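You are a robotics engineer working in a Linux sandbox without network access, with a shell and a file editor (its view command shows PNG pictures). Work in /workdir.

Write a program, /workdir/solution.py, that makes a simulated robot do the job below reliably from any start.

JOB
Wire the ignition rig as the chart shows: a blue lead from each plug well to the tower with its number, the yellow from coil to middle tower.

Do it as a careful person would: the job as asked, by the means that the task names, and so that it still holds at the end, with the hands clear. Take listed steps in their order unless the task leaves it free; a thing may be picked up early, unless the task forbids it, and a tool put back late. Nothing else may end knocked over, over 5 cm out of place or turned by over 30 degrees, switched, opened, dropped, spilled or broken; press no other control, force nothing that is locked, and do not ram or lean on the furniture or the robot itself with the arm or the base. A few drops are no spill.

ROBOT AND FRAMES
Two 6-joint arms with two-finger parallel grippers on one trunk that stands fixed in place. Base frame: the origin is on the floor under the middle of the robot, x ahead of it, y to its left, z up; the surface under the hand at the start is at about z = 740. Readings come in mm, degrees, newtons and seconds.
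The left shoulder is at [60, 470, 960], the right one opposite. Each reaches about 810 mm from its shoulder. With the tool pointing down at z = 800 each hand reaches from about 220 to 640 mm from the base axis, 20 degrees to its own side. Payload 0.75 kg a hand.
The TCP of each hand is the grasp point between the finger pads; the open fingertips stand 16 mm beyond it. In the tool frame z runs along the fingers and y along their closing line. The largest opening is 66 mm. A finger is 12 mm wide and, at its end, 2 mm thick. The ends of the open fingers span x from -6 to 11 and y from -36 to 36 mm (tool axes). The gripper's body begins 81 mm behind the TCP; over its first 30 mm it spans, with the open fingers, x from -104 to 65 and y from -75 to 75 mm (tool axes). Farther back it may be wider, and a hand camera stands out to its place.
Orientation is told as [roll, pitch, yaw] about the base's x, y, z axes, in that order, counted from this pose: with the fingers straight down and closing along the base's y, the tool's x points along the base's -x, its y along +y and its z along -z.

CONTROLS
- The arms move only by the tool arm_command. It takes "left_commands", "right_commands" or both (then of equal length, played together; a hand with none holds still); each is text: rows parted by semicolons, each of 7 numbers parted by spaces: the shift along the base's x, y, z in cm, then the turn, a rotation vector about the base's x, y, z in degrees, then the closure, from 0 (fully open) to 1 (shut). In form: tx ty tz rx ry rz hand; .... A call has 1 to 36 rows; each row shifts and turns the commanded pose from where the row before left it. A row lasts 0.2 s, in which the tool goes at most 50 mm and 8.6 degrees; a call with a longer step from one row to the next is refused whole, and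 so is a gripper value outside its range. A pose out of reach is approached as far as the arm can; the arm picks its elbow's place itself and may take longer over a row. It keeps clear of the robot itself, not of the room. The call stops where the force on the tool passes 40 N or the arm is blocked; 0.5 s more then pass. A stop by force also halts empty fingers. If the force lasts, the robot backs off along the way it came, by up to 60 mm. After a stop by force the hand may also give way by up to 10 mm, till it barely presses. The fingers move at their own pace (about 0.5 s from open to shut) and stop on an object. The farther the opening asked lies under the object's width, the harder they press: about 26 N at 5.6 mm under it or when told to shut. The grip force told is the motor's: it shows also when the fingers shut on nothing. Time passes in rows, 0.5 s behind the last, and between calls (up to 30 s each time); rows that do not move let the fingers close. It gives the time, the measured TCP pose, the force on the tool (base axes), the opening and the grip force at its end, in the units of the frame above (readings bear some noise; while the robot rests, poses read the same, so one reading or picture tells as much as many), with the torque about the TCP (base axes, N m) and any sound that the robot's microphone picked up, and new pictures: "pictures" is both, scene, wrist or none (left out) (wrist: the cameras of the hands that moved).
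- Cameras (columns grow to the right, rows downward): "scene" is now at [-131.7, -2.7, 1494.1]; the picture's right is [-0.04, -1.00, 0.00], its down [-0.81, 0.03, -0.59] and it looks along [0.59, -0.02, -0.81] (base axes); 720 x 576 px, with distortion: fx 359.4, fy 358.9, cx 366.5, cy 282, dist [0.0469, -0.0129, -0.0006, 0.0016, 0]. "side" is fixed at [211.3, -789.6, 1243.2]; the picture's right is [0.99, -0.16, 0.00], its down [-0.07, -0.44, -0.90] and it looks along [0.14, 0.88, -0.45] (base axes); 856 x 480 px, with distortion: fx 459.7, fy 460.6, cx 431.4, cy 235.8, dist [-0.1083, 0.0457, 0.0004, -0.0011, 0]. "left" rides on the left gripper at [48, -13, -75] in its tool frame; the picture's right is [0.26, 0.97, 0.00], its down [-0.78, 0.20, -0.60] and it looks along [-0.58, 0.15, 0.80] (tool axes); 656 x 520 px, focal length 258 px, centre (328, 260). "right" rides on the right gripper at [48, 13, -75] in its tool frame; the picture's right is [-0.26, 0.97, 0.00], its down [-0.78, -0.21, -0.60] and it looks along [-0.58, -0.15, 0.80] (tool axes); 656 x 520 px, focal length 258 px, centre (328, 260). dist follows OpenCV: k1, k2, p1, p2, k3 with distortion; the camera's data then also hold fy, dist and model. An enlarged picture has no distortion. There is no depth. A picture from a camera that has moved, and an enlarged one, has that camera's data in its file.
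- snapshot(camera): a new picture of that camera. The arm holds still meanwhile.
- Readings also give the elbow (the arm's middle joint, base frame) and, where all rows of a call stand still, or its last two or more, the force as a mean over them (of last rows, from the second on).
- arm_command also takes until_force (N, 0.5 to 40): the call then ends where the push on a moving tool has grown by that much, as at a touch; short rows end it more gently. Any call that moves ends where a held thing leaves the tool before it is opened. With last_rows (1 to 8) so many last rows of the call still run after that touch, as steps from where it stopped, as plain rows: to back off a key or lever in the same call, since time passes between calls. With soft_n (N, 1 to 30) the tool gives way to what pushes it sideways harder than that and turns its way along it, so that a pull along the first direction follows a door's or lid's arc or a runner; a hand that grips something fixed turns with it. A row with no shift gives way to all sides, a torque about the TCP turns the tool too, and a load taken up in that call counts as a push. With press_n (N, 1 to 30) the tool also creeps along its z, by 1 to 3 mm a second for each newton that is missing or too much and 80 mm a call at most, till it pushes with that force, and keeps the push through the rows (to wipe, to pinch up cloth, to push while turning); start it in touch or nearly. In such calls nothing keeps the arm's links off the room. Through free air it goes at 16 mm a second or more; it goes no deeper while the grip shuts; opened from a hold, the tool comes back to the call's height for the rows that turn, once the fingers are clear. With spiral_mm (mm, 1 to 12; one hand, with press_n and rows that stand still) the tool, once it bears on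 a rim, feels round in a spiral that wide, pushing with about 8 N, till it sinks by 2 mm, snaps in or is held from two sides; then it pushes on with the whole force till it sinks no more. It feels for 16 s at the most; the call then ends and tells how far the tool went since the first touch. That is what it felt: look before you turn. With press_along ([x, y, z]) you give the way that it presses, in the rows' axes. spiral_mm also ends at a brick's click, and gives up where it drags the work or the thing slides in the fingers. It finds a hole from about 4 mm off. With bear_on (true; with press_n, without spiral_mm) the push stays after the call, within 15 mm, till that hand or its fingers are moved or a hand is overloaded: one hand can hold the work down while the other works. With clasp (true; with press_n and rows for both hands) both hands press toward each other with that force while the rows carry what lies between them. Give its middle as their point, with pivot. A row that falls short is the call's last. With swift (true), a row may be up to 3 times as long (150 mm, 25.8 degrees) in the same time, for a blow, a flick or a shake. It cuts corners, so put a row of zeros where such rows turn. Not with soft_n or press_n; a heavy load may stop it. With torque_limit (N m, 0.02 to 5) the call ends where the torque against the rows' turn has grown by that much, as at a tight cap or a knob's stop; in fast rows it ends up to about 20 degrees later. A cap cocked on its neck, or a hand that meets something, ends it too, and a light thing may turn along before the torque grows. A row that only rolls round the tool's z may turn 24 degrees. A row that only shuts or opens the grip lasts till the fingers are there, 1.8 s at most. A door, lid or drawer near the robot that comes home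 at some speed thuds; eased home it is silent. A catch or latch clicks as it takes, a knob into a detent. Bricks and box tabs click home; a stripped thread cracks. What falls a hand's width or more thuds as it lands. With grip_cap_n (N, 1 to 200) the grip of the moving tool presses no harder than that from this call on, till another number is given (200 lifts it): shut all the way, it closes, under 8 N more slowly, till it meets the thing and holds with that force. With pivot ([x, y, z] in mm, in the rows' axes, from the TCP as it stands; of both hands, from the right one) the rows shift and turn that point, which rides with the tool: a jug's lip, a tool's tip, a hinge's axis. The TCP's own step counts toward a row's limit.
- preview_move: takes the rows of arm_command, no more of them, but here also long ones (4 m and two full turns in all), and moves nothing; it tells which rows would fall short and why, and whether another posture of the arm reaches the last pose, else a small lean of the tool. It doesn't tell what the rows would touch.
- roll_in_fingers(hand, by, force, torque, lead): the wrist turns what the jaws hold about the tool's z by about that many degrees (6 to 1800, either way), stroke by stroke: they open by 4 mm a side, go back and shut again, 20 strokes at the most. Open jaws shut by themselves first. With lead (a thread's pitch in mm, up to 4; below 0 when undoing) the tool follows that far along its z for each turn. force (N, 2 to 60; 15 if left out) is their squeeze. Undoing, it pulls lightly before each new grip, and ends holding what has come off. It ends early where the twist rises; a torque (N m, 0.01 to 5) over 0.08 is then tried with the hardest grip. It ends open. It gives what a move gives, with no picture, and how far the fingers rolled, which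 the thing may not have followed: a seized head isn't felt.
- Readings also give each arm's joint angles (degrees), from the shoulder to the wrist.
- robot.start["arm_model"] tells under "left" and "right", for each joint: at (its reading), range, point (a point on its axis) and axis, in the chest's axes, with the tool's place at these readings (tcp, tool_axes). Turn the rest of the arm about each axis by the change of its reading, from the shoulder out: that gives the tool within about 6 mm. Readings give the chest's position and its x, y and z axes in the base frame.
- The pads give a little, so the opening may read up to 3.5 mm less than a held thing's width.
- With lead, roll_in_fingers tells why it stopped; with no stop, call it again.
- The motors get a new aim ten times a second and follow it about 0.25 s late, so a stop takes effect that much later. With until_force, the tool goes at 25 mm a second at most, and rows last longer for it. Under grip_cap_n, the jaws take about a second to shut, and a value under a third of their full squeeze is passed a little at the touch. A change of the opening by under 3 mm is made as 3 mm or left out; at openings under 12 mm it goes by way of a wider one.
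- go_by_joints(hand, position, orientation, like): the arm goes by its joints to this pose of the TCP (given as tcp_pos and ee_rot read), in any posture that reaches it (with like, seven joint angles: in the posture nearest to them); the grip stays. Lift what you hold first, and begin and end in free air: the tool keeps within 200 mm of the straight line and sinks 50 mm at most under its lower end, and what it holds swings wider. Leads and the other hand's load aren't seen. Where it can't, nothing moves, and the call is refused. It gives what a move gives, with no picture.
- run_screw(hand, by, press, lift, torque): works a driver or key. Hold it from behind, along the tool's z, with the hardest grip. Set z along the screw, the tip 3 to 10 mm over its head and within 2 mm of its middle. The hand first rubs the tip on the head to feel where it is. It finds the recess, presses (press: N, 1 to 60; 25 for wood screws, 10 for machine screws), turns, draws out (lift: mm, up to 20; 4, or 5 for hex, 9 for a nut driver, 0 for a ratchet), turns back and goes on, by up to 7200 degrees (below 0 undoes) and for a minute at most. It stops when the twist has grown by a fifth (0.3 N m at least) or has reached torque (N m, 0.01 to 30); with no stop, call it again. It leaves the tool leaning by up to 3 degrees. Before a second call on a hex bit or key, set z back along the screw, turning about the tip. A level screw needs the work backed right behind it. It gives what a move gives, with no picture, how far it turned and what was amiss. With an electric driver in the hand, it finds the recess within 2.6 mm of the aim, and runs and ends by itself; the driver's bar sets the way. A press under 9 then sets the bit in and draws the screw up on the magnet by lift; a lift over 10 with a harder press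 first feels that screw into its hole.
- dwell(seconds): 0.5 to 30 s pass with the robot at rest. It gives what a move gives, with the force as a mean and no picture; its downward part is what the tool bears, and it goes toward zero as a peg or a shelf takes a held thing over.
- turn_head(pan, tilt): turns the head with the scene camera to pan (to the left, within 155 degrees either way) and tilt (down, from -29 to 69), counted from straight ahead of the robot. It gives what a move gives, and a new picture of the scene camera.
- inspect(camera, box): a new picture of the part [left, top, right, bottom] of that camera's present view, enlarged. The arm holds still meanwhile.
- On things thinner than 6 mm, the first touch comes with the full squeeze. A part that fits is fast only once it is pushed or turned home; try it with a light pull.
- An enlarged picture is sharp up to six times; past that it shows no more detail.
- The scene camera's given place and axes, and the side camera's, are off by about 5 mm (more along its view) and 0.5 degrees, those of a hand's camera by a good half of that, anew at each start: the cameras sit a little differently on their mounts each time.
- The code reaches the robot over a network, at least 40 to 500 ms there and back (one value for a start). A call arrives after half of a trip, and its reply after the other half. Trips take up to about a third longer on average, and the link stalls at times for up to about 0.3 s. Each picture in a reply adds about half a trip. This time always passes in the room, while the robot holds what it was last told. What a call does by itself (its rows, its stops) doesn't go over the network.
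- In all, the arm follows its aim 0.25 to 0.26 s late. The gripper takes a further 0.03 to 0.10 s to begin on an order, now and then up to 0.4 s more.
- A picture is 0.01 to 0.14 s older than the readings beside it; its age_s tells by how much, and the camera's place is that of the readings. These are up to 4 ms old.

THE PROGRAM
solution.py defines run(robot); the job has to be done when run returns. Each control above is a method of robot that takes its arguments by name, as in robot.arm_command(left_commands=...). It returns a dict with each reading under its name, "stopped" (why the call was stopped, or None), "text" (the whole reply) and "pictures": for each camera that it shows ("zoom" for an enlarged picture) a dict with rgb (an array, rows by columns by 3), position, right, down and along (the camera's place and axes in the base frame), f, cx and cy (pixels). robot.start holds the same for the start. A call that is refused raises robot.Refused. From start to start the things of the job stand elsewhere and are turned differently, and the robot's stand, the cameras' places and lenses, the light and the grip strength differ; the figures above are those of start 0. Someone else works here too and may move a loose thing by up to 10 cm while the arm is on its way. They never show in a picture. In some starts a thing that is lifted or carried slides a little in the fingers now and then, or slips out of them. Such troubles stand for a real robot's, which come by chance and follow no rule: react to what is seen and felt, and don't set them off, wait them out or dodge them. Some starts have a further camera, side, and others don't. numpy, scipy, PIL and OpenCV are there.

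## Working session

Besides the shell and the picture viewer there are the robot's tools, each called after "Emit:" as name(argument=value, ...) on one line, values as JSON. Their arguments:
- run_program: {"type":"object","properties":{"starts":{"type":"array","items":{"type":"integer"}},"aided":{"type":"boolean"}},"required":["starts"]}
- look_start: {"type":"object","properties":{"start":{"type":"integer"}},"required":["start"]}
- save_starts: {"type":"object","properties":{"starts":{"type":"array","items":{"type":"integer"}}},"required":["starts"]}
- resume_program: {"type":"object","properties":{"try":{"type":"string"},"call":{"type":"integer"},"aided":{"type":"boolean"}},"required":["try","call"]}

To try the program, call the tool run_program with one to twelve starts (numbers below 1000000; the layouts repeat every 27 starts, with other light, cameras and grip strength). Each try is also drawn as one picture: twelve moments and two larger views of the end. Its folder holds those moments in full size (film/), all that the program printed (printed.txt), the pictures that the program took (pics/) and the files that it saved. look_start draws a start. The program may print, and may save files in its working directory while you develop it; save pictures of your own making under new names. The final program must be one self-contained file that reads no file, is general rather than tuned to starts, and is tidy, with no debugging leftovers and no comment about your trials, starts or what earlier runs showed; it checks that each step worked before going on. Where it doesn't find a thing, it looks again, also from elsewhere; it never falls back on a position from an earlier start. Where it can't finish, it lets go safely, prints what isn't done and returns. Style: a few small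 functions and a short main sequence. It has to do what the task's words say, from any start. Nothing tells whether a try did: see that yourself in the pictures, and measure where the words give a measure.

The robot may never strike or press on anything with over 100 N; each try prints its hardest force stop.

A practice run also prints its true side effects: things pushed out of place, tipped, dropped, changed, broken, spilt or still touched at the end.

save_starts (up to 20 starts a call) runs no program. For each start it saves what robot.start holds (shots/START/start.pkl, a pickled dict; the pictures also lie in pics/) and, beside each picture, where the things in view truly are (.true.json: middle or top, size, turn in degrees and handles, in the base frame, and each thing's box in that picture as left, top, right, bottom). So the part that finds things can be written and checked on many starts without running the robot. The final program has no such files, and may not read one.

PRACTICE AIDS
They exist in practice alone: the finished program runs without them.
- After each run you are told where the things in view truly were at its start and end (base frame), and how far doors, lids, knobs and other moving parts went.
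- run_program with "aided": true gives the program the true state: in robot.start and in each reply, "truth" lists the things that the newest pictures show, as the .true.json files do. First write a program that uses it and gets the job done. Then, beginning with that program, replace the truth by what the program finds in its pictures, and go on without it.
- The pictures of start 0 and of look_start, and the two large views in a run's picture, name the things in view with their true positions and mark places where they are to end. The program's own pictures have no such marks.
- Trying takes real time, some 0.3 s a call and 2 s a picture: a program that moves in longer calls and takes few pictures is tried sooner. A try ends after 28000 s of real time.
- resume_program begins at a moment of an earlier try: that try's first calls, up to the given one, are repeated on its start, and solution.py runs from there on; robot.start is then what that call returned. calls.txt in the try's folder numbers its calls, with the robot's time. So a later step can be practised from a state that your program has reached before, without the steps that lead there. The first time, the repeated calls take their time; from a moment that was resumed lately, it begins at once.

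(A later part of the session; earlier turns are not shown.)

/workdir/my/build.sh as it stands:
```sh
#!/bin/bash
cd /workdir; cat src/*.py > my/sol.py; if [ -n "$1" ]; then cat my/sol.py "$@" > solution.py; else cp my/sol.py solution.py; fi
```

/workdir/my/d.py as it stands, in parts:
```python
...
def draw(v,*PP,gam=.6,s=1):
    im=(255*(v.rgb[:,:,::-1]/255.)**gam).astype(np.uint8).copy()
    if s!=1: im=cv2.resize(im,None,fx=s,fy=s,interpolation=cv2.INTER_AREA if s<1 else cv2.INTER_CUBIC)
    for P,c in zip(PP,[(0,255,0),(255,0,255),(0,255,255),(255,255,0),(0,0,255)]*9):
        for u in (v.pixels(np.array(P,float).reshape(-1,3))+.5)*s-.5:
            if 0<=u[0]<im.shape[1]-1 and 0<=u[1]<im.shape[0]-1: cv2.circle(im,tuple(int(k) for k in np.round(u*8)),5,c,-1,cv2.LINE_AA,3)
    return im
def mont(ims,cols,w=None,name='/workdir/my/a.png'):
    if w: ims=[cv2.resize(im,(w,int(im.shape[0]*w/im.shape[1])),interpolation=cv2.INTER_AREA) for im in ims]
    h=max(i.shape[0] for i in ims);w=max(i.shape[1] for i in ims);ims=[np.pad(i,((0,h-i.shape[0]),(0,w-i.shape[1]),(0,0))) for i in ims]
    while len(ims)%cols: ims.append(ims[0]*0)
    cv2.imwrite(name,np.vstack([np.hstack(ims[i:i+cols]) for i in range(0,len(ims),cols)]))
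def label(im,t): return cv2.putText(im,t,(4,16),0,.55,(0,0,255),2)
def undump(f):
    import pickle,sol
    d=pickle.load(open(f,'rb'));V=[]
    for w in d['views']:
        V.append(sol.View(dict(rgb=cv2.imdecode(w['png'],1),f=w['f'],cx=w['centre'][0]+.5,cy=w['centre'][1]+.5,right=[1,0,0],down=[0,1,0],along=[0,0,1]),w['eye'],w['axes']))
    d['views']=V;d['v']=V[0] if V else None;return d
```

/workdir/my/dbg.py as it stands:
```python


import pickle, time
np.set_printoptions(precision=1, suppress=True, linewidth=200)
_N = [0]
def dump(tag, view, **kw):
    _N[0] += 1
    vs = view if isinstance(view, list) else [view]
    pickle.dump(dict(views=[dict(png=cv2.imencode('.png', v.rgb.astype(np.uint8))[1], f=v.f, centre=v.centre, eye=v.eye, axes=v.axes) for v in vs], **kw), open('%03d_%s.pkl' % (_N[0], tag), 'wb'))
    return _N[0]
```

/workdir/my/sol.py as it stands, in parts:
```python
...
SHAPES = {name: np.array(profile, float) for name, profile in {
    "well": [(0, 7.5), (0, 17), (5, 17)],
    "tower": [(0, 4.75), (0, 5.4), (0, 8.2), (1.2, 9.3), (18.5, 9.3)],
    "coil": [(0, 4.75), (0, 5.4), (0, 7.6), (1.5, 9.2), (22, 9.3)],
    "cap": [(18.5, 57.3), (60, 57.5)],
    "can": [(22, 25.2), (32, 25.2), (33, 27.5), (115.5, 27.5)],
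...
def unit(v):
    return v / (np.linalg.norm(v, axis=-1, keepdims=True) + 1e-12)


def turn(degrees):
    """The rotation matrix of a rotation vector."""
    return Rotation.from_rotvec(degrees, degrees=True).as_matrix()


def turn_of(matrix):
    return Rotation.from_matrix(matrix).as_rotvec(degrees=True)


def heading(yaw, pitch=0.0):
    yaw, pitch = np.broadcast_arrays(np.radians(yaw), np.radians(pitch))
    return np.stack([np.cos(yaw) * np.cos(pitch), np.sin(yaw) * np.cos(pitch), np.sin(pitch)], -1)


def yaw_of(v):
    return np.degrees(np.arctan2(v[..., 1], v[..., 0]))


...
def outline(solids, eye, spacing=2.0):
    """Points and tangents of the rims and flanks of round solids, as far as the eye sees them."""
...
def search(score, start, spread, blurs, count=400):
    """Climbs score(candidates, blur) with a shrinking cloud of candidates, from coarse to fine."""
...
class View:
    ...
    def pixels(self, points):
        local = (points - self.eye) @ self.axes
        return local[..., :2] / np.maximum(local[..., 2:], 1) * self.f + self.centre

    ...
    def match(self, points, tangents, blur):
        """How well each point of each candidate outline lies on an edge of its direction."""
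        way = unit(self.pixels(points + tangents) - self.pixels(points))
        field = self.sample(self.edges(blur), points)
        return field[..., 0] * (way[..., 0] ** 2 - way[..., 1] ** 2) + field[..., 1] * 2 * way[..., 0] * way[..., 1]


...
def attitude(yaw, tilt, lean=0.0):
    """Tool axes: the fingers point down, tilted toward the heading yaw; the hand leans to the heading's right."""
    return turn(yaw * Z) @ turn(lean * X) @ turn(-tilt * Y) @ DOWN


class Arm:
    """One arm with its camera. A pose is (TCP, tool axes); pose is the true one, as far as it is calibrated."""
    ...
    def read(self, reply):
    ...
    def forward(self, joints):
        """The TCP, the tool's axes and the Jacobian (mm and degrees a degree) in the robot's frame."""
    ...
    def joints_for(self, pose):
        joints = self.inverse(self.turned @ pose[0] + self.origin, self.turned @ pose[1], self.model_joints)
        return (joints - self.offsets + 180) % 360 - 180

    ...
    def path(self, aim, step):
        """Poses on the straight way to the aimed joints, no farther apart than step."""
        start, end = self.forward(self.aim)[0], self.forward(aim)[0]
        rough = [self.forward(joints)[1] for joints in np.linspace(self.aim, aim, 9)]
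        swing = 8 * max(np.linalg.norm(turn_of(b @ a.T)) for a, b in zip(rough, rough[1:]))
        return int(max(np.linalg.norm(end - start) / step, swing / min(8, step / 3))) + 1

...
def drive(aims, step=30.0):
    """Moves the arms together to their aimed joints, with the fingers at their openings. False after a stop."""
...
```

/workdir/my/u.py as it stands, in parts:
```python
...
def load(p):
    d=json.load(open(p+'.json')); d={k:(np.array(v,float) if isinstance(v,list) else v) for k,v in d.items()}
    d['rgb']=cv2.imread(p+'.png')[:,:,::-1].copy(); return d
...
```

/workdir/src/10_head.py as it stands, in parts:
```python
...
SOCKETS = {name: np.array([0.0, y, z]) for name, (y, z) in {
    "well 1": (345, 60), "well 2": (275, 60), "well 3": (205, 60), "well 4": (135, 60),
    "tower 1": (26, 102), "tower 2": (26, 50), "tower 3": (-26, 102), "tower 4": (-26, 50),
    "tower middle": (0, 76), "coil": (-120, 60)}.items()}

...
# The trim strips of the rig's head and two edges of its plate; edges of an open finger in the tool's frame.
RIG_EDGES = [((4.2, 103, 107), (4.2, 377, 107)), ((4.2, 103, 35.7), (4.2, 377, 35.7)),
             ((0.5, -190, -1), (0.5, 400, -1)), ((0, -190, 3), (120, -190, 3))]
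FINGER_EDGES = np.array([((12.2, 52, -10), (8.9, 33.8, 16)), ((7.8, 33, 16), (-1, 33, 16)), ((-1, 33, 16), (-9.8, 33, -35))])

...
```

```bash
cd /workdir && cat > my/t6.py <<'E'
import sys;sys.path.insert(0,'my')
from d import *
import pickle
np.set_printoptions(precision=2)
ims=[]
for s in (5,4):
    log=pickle.load(open('runs/008_start%d/log.pkl'%s,'rb'))
    for l in log:
        if l[0] in('start','zero','big'): print(l[0],'L',l[1]-l[2],'R',l[3]-l[4],l[2].round())
    for name in('plug','pick'):
      for o in (1,3):
        A=np.array([l[o] for l in log if l[0]==name]);Q=np.array([l[o+1] for l in log if l[0]==name])
        for j in range(6):
            im=np.full((200,240,3),255,np.uint8);c=A[0,j];sc=[80,35,45,45,45,45][j]
            f=lambda a,q:(int(120+(a-c)*sc),int(100-(q-c)*sc))
            for g in range(-3,4): cv2.line(im,f(c+g,c-9),f(c+g,c+9),(220,220,220));cv2.line(im,f(c-9,c+g),f(c+9,c+g),(220,220,220))
            cv2.line(im,f(c-9,c-9),f(c+9,c+9),(180,180,180))
            for i in range(1,len(A)): 
                col=(255,0,0) if i<31 else (0,150,0) if i<41 else (0,0,255)
                cv2.line(im,f(A[i-1,j],Q[i-1,j]),f(A[i,j],Q[i,j]),col);cv2.circle(im,f(A[i,j],Q[i,j]),2,col,-1)
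            ims.append(cv2.putText(im,'%d %s %s j%d'%(s,name,' L R'[o],j),(2,12),0,.4,(0,0,0)))
mont(ims,6)
E
python3 my/t6.py
```

```text
start L [0. 0. 0. 0. 0. 0.] R [0. 0. 0. 0. 0. 0.] [60. 14. 68.  0. 99. 60.]
zero L [0. 0. 0. 0. 0. 0.] R [ 0.01 -0.    0.    0.05 -0.    0.01] [60. 14. 68.  0. 99. 60.]
big L [-0.09  1.36 -1.31 -0.23  0.66 -0.22] R [ 0.08  1.02 -1.74 -0.02  0.29 -0.14] [ 47.  24.  96. -25.  45.  63.]
big L [ 0.13  1.41 -1.33  0.09  0.71 -0.16] R [-0.17  1.09 -0.73  0.14  0.28  0.14] [ 48.  33.  99. -32.  35.  72.]
big L [-0.66 -0.95  0.12  1.26 -0.76 -0.46] R [-0.73 -1.72  0.82  0.93 -0.81 -0.14] [ 51.  17. 107. -14.  73. 147.]
big L [-0.94  1.45 -0.76  1.05 -0.9  -1.04] R [-0.58  0.68  0.35  0.74 -1.42 -0.52] [ 51.  27. 111. -16.  60. 151.]
start L [0. 0. 0. 0. 0. 0.] R [0. 0. 0. 0. 0. 0.] [60. 12. 73. -0. 96. 60.]
zero L [ 0.   -0.01  0.02  0.05  0.04  0.  ] R [-0.01  0.02 -0.02 -0.09  0.04 -0.  ] [60. 12. 73. -0. 96. 60.]
big L [ 0.05  1.39 -0.88 -0.66  0.39  0.3 ] R [-0.01  1.22 -1.18  0.08  0.57 -0.25] [ 47.  24.  96. -25.  46.  63.]
big L [ 0.22  1.28 -0.77 -0.54  0.26  0.44] R [-0.21  1.19 -1.04  0.64  0.66 -0.39] [ 47.  33.  98. -32.  35.  71.]
big L [-0.43 -1.26  0.52  1.06 -1.12  0.15] R [-0.78 -1.53  0.71  0.97 -1.01 -0.08] [ 51.  17. 106. -14.  73. 146.]
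big L [-0.94  1.37 -0.38  0.6  -1.14 -0.93] R [-0.79  0.95  0.12  0.85 -1.5  -0.7 ] [ 51.  27. 110. -16.  60. 151.]
```

View /workdir/my/a.png

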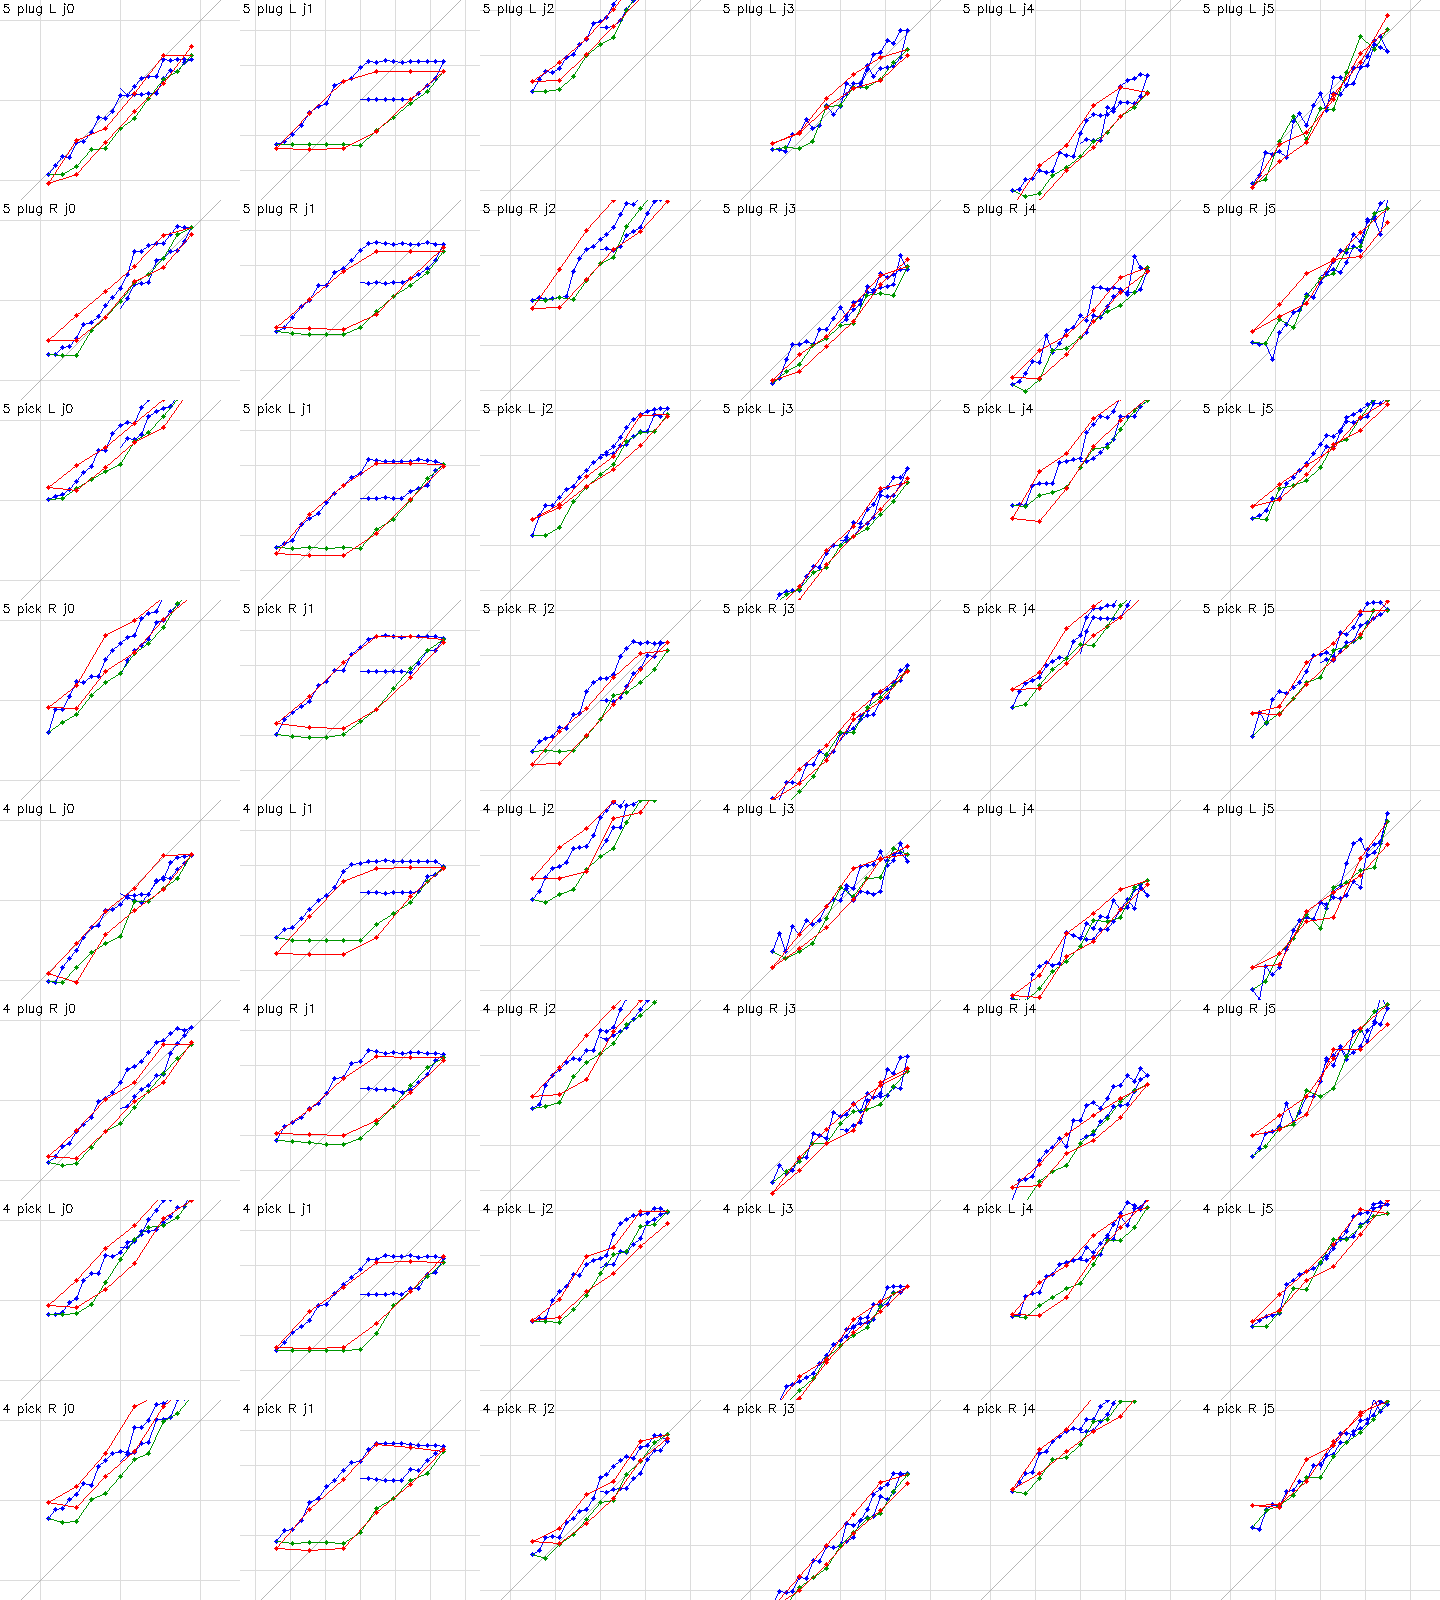

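```bash
cd /workdir && cat > my/t7.py <<'E'
import sys;sys.path.insert(0,'my')
from d import *
from sol import *
import pickle,types
np.set_printoptions(precision=2)
for s in (5,4):
    st=pickle.load(open('shots/%d/start.pkl'%s,'rb'));st.setdefault('stopped',None)
    rob=types.SimpleNamespace(start=st)
    log=pickle.load(open('runs/008_start%d/log.pkl'%s,'rb'))
    for o,side in ((1,'left'),(3,'right')):
      A=Arm(rob,side);print(side,'start',A.forward(A.joints)[0],st[side+'_tcp_pos'],A.joints,st[side+'_joint angles'])
      for name in('plug','pick'):
        D=[];W=[]
        for l in [l for l in log if l[0]==name][10:]:
            a,q=A.forward(l[o]),A.forward(l[o+1]);D.append(q[0]-a[0]);W.append(turn_of(q[1]@a[1].T))
        D=np.array(D);W=np.array(W);w=np.r_[np.full(20,1/40),np.full(10,1/20),np.zeros(len(D)-30)]
        print(s,side,name,'base',w@D,'tool',w@D@a[1],'rot',w@W)
E
python3 my/t7.py; cat my/lib0.py | head -70
```

```text
left start [ 273.11   99.56 1077.58] [273.0, 99.5, 1077.5] [60.12 14.49 67.52  0.   98.68 60.04] [60.1, 14.5, 0.0, 67.5, 0.0, 98.7, 60.0]
5 left plug base [-4.45  5.1  -6.01] tool [6.26 4.98 4.23] rot [ 0.26  0.63 -0.33]
5 left pick base [-5.04  4.62  0.53] tool [-4.51  4.9   1.64] rot [ 1.72 -0.03 -0.31]
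right start [ 358.5  -215.3  1016.99] [358.4, -215.5, 1016.9] [40.49  7.18 89.25 -0.01 84.29 40.37] [40.5, 7.2, 0.0, 89.2, 0.0, 84.3, 40.4]
5 right plug base [-3.91 -3.44 -8.03] tool [ 6.52 -3.22  6.22] rot [-0.63  0.43  0.25]
5 right pick base [-3.06 -3.52 -0.87] tool [-2.92 -2.88  2.37] rot [-1.85  0.21  0.19]
left start [ 269.35  109.17 1067.76] [269.2, 109.1, 1067.8] [59.93 12.09 72.81 -0.02 95.89 59.91] [59.9, 12.1, 0.0, 72.8, 0.0, 95.9, 59.9]
4 left plug base [-3.87  5.09 -6.46] tool [5.88 4.94 4.85] rot [ 0.34  0.63 -0.42]
4 left pick base [-4.37  5.27 -0.1 ] tool [-4.85  4.18  2.43] rot [ 1.65  0.   -0.35]
right start [ 371.36 -192.94 1016.16] [371.3, -193.2, 1016.2] [41.67 11.96 82.85  0.02 85.99 41.49] [41.7, 12.0, 0.0, 82.8, 0.0, 86.0, 41.5]
4 right plug base [-3.28 -3.86 -6.57] tool [ 5.4  -3.68  5.12] rot [-0.48  0.29  0.26]
4 right pick base [-3.   -4.25  0.61] tool [-4.18 -2.88  1.3 ] rot [-1.93  0.16  0.19]
import numpy as np, pickle, time, cv2
from scipy.spatial.transform import Rotation as Rot
np.set_printoptions(precision=1,suppress=True,linewidth=200)
R0=np.diag([-1.,1,-1])
def ori(yaw,tilt): return (Rot.from_euler('z',yaw,degrees=True)*Rot.from_euler('y',-tilt,degrees=True)).as_matrix()@R0
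class Arm:
    def __init__(s,robot,name):
        s.r=robot;s.n=name;s.read(robot.start);s.cp=s.p.copy();s.cR=s.R.copy();s.g=0. if s.gap>60 else 1.
    def read(s,r):
        s.last=r;s.p=np.array(r[s.n+'_tcp_pos']);s.R=Rot.from_euler('xyz',r[s.n+'_ee_rot'],degrees=True).as_matrix()@R0
        s.F=np.array(r[s.n+'_force']);s.gap=r[s.n+'_finger_gap']
    def rows(s,rows,**k):
        r=s.r.arm_command(**{s.n+'_commands':';'.join(' '.join('%.4f'%v for v in w) for w in rows)},**k);s.read(r)
        for w in rows:
            s.cp=s.cp+np.array(w[:3])*10;s.cR=Rot.from_rotvec(w[3:6],degrees=True).as_matrix()@s.cR
        if r['stopped']:
            print('STOP',r['stopped']);s.cp=s.p.copy();s.cR=s.R.copy()
        return r
    def by(s,d,rv=(0,0,0),g=None,step=30,hold=0,**k):
        if g is not None: s.g=g
        d=np.array(d,float);rv=np.array(rv,float)
        n=int(max(1,np.ceil(np.linalg.norm(d)/step),np.ceil(np.linalg.norm(rv)/7)))
        return s.rows([[*(d/n/10),*(rv/n),s.g]]*n+[[0]*6+[s.g]]*hold,**k)
    def to(s,p,R=None,**k):
        rv=Rot.from_matrix(R@s.cR.T).as_rotvec(degrees=True) if R is not None else (0,0,0)
        return s.by(np.array(p)-s.cp,rv,**k)
    def show(s,t=''):
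        print(t,'t=%.1f'%s.last['clock'],'p',s.p,'err',s.p-s.cp,'rot',Rot.from_matrix(s.R@s.cR.T).as_rotvec(degrees=True),'F',s.F,'gap',s.gap,s.last[s.n+'_grip_force'],'q',np.array(s.last[s.n+'_joint angles']))
J6=[0,1,3,4,5,6]
class Kin:
    def __init__(s,start,n):
        m=start['arm_model'][n];A=np.array(start['chest axes']).T;o=np.array(start['chest position'])
        s.q0=np.array(m['at'])[J6];s.pt=np.array(m['point'])[J6]@A.T+o;s.ax=np.array(m['axis'])[J6]@A.T
        s.ax/=np.linalg.norm(s.ax,axis=1,keepdims=True)
        s.p=A@m['tcp']+o;s.R=Rot.from_matrix(A@np.array(m['tool_axes']).T).as_matrix()
    def fk(s,q,jac=False):
        R=np.eye(3);t=np.zeros(3);P=[];X=[]
        for a,p,d in zip(s.ax,s.pt,np.radians(q-s.q0)):
            P.append(R@p+t);X.append(R@a)
            r=Rot.from_rotvec(a*d).as_matrix();t=t+R@(p-r@p);R=R@r
        p=R@s.p+t
        if jac: return p,R@s.R,np.vstack([np.cross(X,p-np.array(P)).T*np.pi/180,np.array(X).T])
        return p,R@s.R
    def ik(s,p,R,q):
        q=np.array(q,float)
        for i in range(30):
            a,B,J=s.fk(q,True);e=np.r_[p-a,Rot.from_matrix(R@B.T).as_rotvec(degrees=True)]
            d=np.linalg.solve(J.T@J+1e-4*np.eye(6),J.T@e);q+=d*min(1,15/max(abs(d).max(),1e-9))
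            if abs(d).max()<1e-4:break
        return q
LOG=[]
class JArm(Arm):
    def __init__(s,robot,name):
        s.k=Kin(robot.start,name);super().__init__(robot,name)
    @property
    def q(s): return np.array(s.last[s.n+'_joint angles'])[J6]
    @property
    def cq(s): return s.k.ik(s.cp,s.cR,s.q)
    def rows(s,rows,**k):
        r=super().rows(rows,**k)
        LOG.append(dict(n=s.n,cp=s.cp,cR=s.cR,p=s.p,R=s.R,q=s.q,cq=s.cq,F=s.F,T=np.array(r[s.n+'_wrist_torque']),J=s.k.fk(s.q,True)[2],fk=s.k.fk(s.q)[0],truth=r.get('truth')))
        pickle.dump(LOG,open('log.pkl','wb'))
        return r
    def toq(s,q,**k): return s.to(*s.k.fk(q),**k)
    def show(s,t=''):
        print(t,'p',s.p,'err',s.p-s.cp,'dq',np.round(s.q-s.cq,2).tolist(),'F',s.F,'gap',s.gap,s.last[s.n+'_grip_force'],s.last.get('sound',''))
def near(r,p,name='boot'):
    T=[t for t in r.get('truth',[]) if name in t['name']]
    t=min(T,key=lambda t:np.linalg.norm(np.array(t['centre'])-p));c=np.array(t['centre'])
    E=[np.array(e) for l in r['truth'] if 'lead' in l['name'] for e in l['corners']]
```

```bash
cd /workdir
cat > my/t8.py <<'E'
import sys;sys.path.insert(0,'my')
from d import *
from sol import *
import glob
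ims=[]
for f in sorted(glob.glob('runs/007_start[148]/*hover.pkl'))[::2]:
    d=undump(f);v=d['v'];kind='black' if 'plug' in d['name'] else 'gray';ax=heading(d['yaw']);o=d['p']+ax*(9 if kind=='black' else 14.5)
    P,T=outline([(SHAPES[kind],o,ax)],v.eye)
    ims.append(label(draw(v,P,gam=.8),f[9:]))
mont(ims,4,400)
E
python3 my/t8.py
```

```text
(no output)
```

View /workdir/my/a.png

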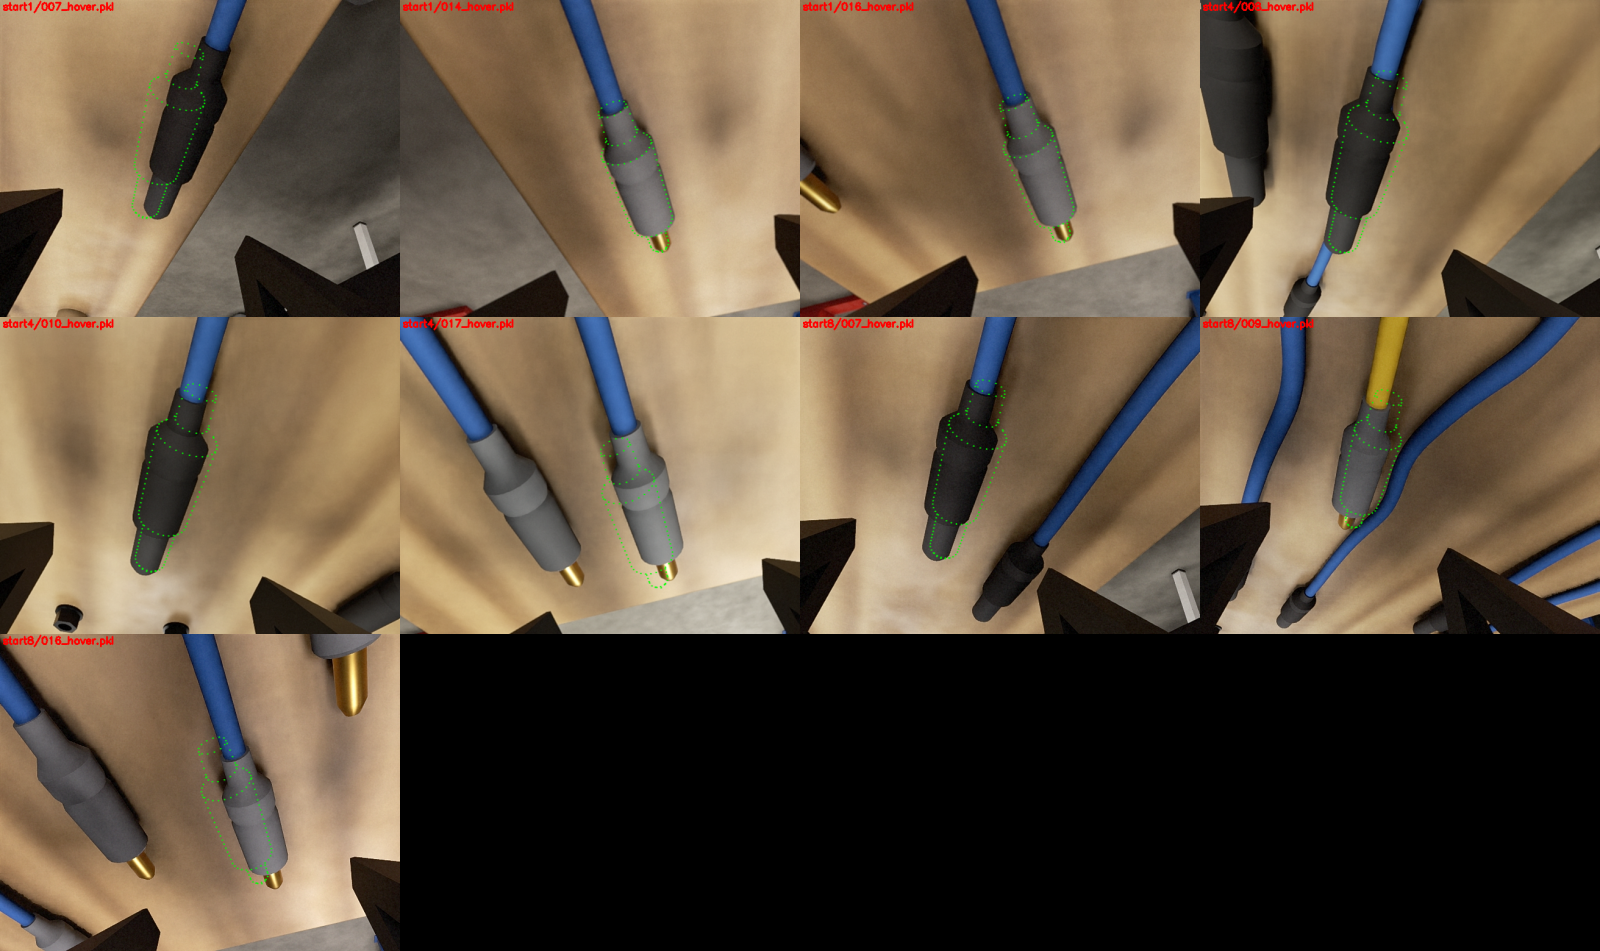

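```bash
cd /workdir
cat > my/t9.py <<'E'
import sys;sys.path.insert(0,'my')
from d import *
from sol import *
import glob,time
def spot(view,kind,place,axis,spread,coarse):
    frame=np.array([axis,unit(np.cross(Z,axis)),np.cross(axis,unit(np.cross(Z,axis)))])
    points,tangents=outline([(SHAPES[kind],place+20*axis,axis)],view.eye,1.5)
    def score(c,blur):
        turns=turn(-c[:,3:]@frame[1:])
        return view.match((points-place)@turns+place+(c[:,:3]@frame)[:,None],tangents@turns,blur).mean(1)
    b,q=search(score,np.zeros(5),spread,np.geomspace(coarse,1,18),200)
    return place+b[:3]@frame,turn(b[3:]@frame[1:])@axis,q
ims=[];res=[]
for f in sorted(glob.glob('runs/007_start[148]/*hover.pkl')):
    d=undump(f);v=d['v'];kind='black' if 'plug' in d['name'] else 'gray';ax=heading(d['yaw']);o=d['p']+ax*((9 if kind=='black' else 14.5)-20)
    t=time.time()
    p,a,q=spot(v,kind,o,ax,[5,5,3,3,6],10)
    p,a,q=spot(v,kind,p,a,[2,1,2,3,2],2)
    print(f[9:],kind,'%.2f'%q,p,'pitch %.1f'%np.degrees(np.arcsin(a[2])),'dyaw %.1f'%(yaw_of(a)-d['yaw']),'miss',(p-o),'%.1fs'%(time.time()-t))
    P,T=outline([(SHAPES[kind],p+20*a,a)],v.eye)
    im=draw(v,P,gam=.7);c=v.pixels(p).astype(int);im=np.pad(im,((200,200),(200,200),(0,0)))[c[1]+30:c[1]+370,c[0]+100:c[0]+300]
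    ims.append(label(im,f[14:19]))
mont(ims,6,270)
E
my/build.sh; python3 my/t9.py
```

```text
start1/007_hover.pkl black 0.42 [-272.7  362.     5.1] pitch 0.7 dyaw -1.2 miss [-5.9 -4.4  2.2] 0.3s
start1/008_hover.pkl black 0.42 [-180.1  478.7    5.1] pitch 0.7 dyaw 0.7 miss [-5.4 -2.7  2.3] 0.3s
start1/014_hover.pkl gray 0.41 [-251.9 -121.7    5.1] pitch 0.8 dyaw 0.8 miss [ 0.9  0.  -0.1] 0.2s
start1/015_hover.pkl gray 0.38 [-181.    -4.8    4.9] pitch 0.8 dyaw 1.1 miss [ 1.3 -0.1 -0.3] 0.2s
start1/016_hover.pkl gray 0.39 [-172.4 -166.     4.1] pitch 1.3 dyaw 0.8 miss [ 1.2 -0.4 -1.1] 0.2s
start4/007_hover.pkl black 0.42 [-198.8  435.4    6.5] pitch 1.0 dyaw -1.0 miss [2.4 0.1 0.7] 0.3s
start4/008_hover.pkl black 0.42 [-215.2  320.5   11.4] pitch 3.5 dyaw 0.2 miss [ 2.5  0.4 -1.4] 0.3s
start4/009_hover.pkl black 0.45 [-172.5  311.5    6.4] pitch 0.7 dyaw 0.5 miss [1.8 0.4 0.6] 0.3s
start4/010_hover.pkl black 0.45 [-87.  394.2   6.8] pitch 0.8 dyaw 0.3 miss [2.3 1.1 1. ] 0.3s
start4/016_hover.pkl gray 0.41 [-206.5 -168.     6.4] pitch 1.1 dyaw 2.4 miss [ 4.7  2.8 -1.2] 0.2s
start4/017_hover.pkl gray 0.42 [-169.8 -177.3    6.6] pitch 1.0 dyaw 0.9 miss [4.5 3.4 0. ] 0.2s
start4/018_hover.pkl gray 0.42 [-131.5  -92.5    6.4] pitch 0.8 dyaw 1.5 miss [ 4.4  4.1 -0. ] 0.2s
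start8/007_hover.pkl black 0.44 [-202.8  302.3    6.6] pitch 0.3 dyaw -0.7 miss [ 3.  -0.   2.4] 0.3s
start8/008_hover.pkl black 0.43 [-103.5  367.3    7.2] pitch 0.4 dyaw 0.9 miss [2.6 1.5 2.8] 0.3s
start8/009_hover.pkl gray 0.32 [-89.4 237.8   5.9] pitch -1.4 dyaw -0.2 miss [3.  2.3 1.7] 0.2s
start8/015_hover.pkl gray 0.41 [-193.  -183.6    6.5] pitch 1.0 dyaw 1.0 miss [ 5.4 -2.8  1.5] 0.2s
start8/016_hover.pkl gray 0.39 [ -76.7 -144.9    6.1] pitch 1.1 dyaw 0.2 miss [ 5.7 -4.   1.1] 0.2s
start8/017_hover.pkl gray 0.38 [-124.4 -120.5    5.5] pitch 1.9 dyaw -0.7 miss [ 5.2 -4.2  0.6] 0.2s
```

View /workdir/my/a.png

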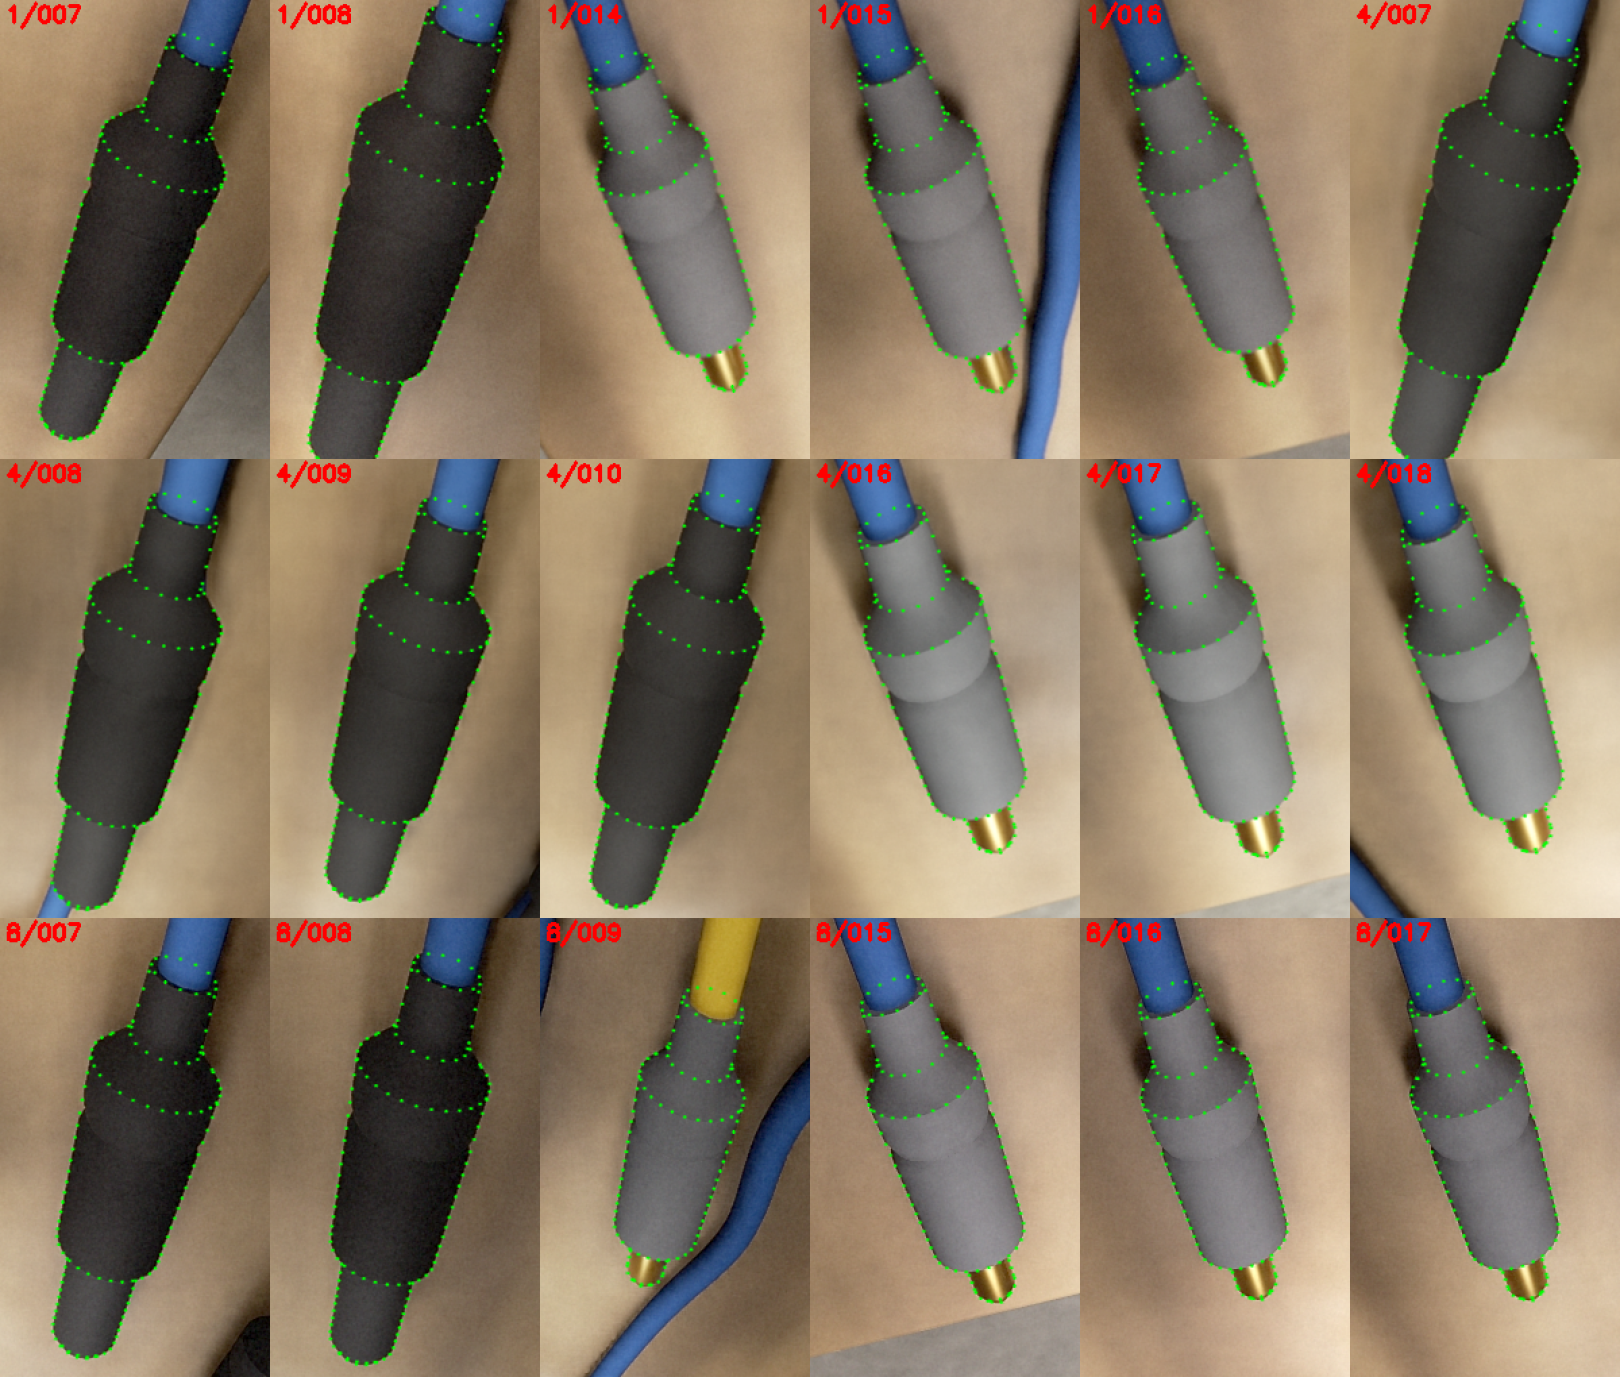

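```bash
cd /workdir && python3 - <<'E'
s=open('src/10_head.py').read()
s=s.replace('''    "well 1": (345, 60), "well 2": (275, 60), "well 3": (205, 60), "well 4": (135, 60),
    "tower 1": (26, 102), "tower 2": (26, 50), "tower 3": (-26, 102), "tower 4": (-26, 50),
    "tower middle": (0, 76), "coil": (-120, 60)}''','''    "well 1": (345, 64), "well 2": (275, 64), "well 3": (205, 64), "well 4": (135, 64),
    "tower 1": (26, 106), "tower 2": (26, 54), "tower 3": (-26, 106), "tower 4": (-26, 54),
    "tower middle": (0, 80), "coil": (-120, 64)}''')
s=s.replace('''[((4.2, 103, 107), (4.2, 377, 107)), ((4.2, 103, 35.7), (4.2, 377, 35.7)),
             ((0.5, -190, -1), (0.5, 400, -1)), ((0, -190, 3), (120, -190, 3))]''','''[((4.2, 103, 111), (4.2, 377, 111)), ((4.2, 103, 39.7), (4.2, 377, 39.7)),
             ((0.5, -190, 3), (0.5, 400, 3)), ((0, -190, 7), (120, -190, 7))]''')
s=s.replace("[((12.2, 52, -10), (8.9, 33.8, 16)), ((7.8, 33, 16), (-1, 33, 16)), ((-1, 33, 16), (-9.8, 33, -35))]","[((12.2, 52, -10), (8.9, 33.8, 16)), ((7.8, 33, 16), (-1, 33, 16)), ((-1, 33, 16), (-9.8, 33, -35))]")
open('src/10_head.py','w').write(s)
E
cat > my/e2.py <<'E'
def run(robot):
    L,R=Arm(robot,'left'),Arm(robot,'right')
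    def rec(tag):
        out=[]
        for s in (1,-1):
            drive({A:A.aim-s*2.5 for A in (L,R)});drive({A:A.aim+s*2.5 for A in (L,R)})
            out.append([np.r_[A.forward(A.joints)[0]-A.forward(A.aim)[0],turn_of(A.forward(A.joints)[1]@A.forward(A.aim)[1].T),A.aim-A.joints] for A in (L,R)])
        print(tag,*np.mean(out,0))
    rec('start')
    home={A:A.aim for A in (L,R)}
    for A in (L,R): A.origin=np.array([494,-125,740.])
    plug={L:L.joints_for((np.array((-50,270,140)),attitude(0,25))),R:R.joints_for((np.array((-40,0,156)),attitude(0,25)))}
    pick={L:L.joints_for((np.array((-180,360,130)),attitude(90,20))),R:R.joints_for((np.array((-180,-120,130)),attitude(-90,20)))}
    for k in range(2):
        drive(plug);rec('plug');drive(home);rec('home')
    for k in range(2):
        drive(plug);rec('plug');drive(pick);rec('pick');drive(home);rec('home')
    drive(plug,10);rec('slow plug');drive(pick,10);rec('slow pick');drive(home,10);rec('slow home')
E
my/build.sh my/dbg.py my/e2.py
```

```text
(no output)
```

Emit:
run_program(starts=[5])

```text
start 5: the program ran to its end; ended at 102 s after 69 calls; force stops 0; side effects: none; picture: runs/009_start5/film.png
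truly, at the start (base frame, mm): ignition lead middle [227.0, -3.0, 745.0]; plug boot middle [227.0, 252.0, 749.0], turned -176.0 degrees; tower boot middle [227.0, -253.0, 748.0], turned -1.0 degrees; ignition lead middle [290.0, 11.0, 745.0]; plug boot middle [297.0, 266.0, 749.0], turned -178.0 degrees; tower boot middle [283.0, -238.0, 748.0], turned -2.0 degrees; ignition lead middle [336.0, -20.0, 745.0]; plug boot middle [336.0, 235.0, 749.0], turned -175.0 degrees; tower boot middle [336.0, -270.0, 748.0], turned 178.0 degrees; ignition lead middle [427.0, 35.0, 745.0]; plug boot middle [463.0, 284.0, 749.0], turned -178.0 degrees; tower boot middle [351.0, -202.0, 748.0], turned -18.0 degrees; coil lead middle [440.0, 35.0, 751.0]; tower boot middle [374.0, 190.0, 749.0], turned 26.0 degrees; tower boot middle [481.0, -129.0, 748.0], turned -168.0 degrees; flange nut middle [385.0, 380.0, 746.0], turned -90.0 degrees
truly, at the end (base frame, mm): ignition lead middle [227.0, -3.0, 745.0]; plug boot middle [227.0, 252.0, 749.0], turned -176.0 degrees; tower boot middle [227.0, -253.0, 748.0], turned -1.0 degrees; ignition lead middle [290.0, 11.0, 745.0]; plug boot middle [297.0, 266.0, 749.0], turned -178.0 degrees; tower boot middle [283.0, -238.0, 748.0], turned -2.0 degrees; ignition lead middle [336.0, -20.0, 745.0]; plug boot middle [336.0, 235.0, 749.0], turned -175.0 degrees; tower boot middle [336.0, -270.0, 748.0], turned 178.0 degrees; ignition lead middle [427.0, 35.0, 745.0]; plug boot middle [463.0, 284.0, 749.0], turned -178.0 degrees; tower boot middle [351.0, -202.0, 748.0], turned -18.0 degrees; coil lead middle [440.0, 35.0, 751.0]; tower boot middle [374.0, 190.0, 749.0], turned 26.0 degrees; tower boot middle [481.0, -129.0, 748.0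], turned -168.0 degrees; flange nut middle [385.0, 380.0, 746.0], turned -90.0 degrees
start [-0.4 -0.7 -2.2  0.4  0.2 -0.  -0.1 -0.5  0.2  0.  -0.3 -0.1] [-0.4 -0.9 -1.7 -0.2  0.3 -0.   0.1 -0.2 -0.1 -0.1 -0.1  0.1]
plug [-2.3  3.5 -6.4  0.3  0.6 -0.5  0.2 -0.1 -1.  -0.3  0.8  0.6] [-1.5 -3.2 -6.2 -0.6  0.6  0.2  0.1 -0.3 -0.6 -0.1  0.2  0.3]
home [ 0.8 -0.2 -2.6  0.4  0.4 -0.1  0.1 -0.5  0.2 -0.1 -0.3  0.2] [ 0.6 -1.5 -1.2 -0.2  0.5 -0.   0.3 -0.3  0.1 -0.1 -0.3  0.3]
plug [-3.3  2.9 -5.7  0.2  0.8 -0.5  0.2 -0.  -1.  -0.6  0.7  0.7] [-3.6 -4.3 -6.3 -0.6  0.5  0.2  0.   0.1 -1.4  0.2  0.6 -0.1]
home [ 0.2  0.5 -2.   0.3  0.3  0.   0.1 -0.2 -0.1 -0.1 -0.1  0.1] [-0.2  0.5 -1.3 -0.2  0.4 -0.  -0.  -0.4  0.2 -0.1 -0.3 -0.1]
plug [-2.3  3.3 -6.3  0.1  0.7 -0.2  0.3 -0.2 -0.9 -0.5  0.7  0.5] [-3.8 -3.9 -8.2 -0.8  0.7  0.2 -0.  -0.2 -1.2  0.   0.4  0. ]
pick [-1.7  3.2  0.7  1.7 -0.  -0.3 -0.5 -0.2  0.   1.  -1.2 -0.5] [-2.7 -2.1 -0.5 -1.7  0.2  0.2 -0.6 -0.5  0.1  0.7 -1.3 -0.6]
home [ 2.2 -1.  -1.5  0.3  0.2  0.1  0.2 -0.7  0.7 -0.  -0.4  0.1] [-1.6 -0.4 -3.9 -0.3  0.3 -0.1 -0.1 -0.1 -0.6  0.1  0.3 -0.2]
plug [-2.5  3.6 -6.3  0.3  0.7 -0.3  0.2 -0.1 -0.9 -0.4  0.5  0.6] [-5.  -2.6 -7.4 -0.5  0.4  0.3 -0.2  0.  -1.5  0.2  0.8 -0.3]
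pick [ 0.4  2.6  1.   1.4  0.  -0.3 -0.2 -0.4  0.4  0.8 -1.2 -0.1] [-2.6 -2.4 -0.1 -1.7  0.3  0.3 -0.5 -0.4  0.1  0.7 -1.3 -0.4]
home [ 3.6 -1.1 -0.8  0.2  0.1  0.1  0.3 -0.8  1.   0.  -0.5  0.2] [-2.4 -0.8 -2.5 -0.2  0.3  0.  -0.1  0.1 -0.7 -0.   0.2 -0.1]
slow plug [-1.9  2.9 -3.1  0.2  0.6 -0.4  0.2  0.1 -0.7 -0.5  0.3  0.8] [-4.6 -3.5 -7.3 -0.6  0.6  0.3 -0.1  0.  -1.4  0.1  0.6 -0.1]
slow pick [-0.5  2.3  0.8  1.4 -0.2 -0.3 -0.4 -0.3  0.2  1.  -1.  -0.4] [-4.9 -4.8  0.5 -1.7  0.3  0.3 -0.6  0.2 -0.7  0.7 -1.1 -0.5]
slow home [ 1.8  0.6 -3.   0.4  0.3 -0.   0.3 -0.4 -0.  -0.1 -0.   0.3] [-2.6 -1.4 -1.7 -0.3  0.4 -0.1 -0.1  0.2 -0.6 -0.1 -0.  -0.2]
```

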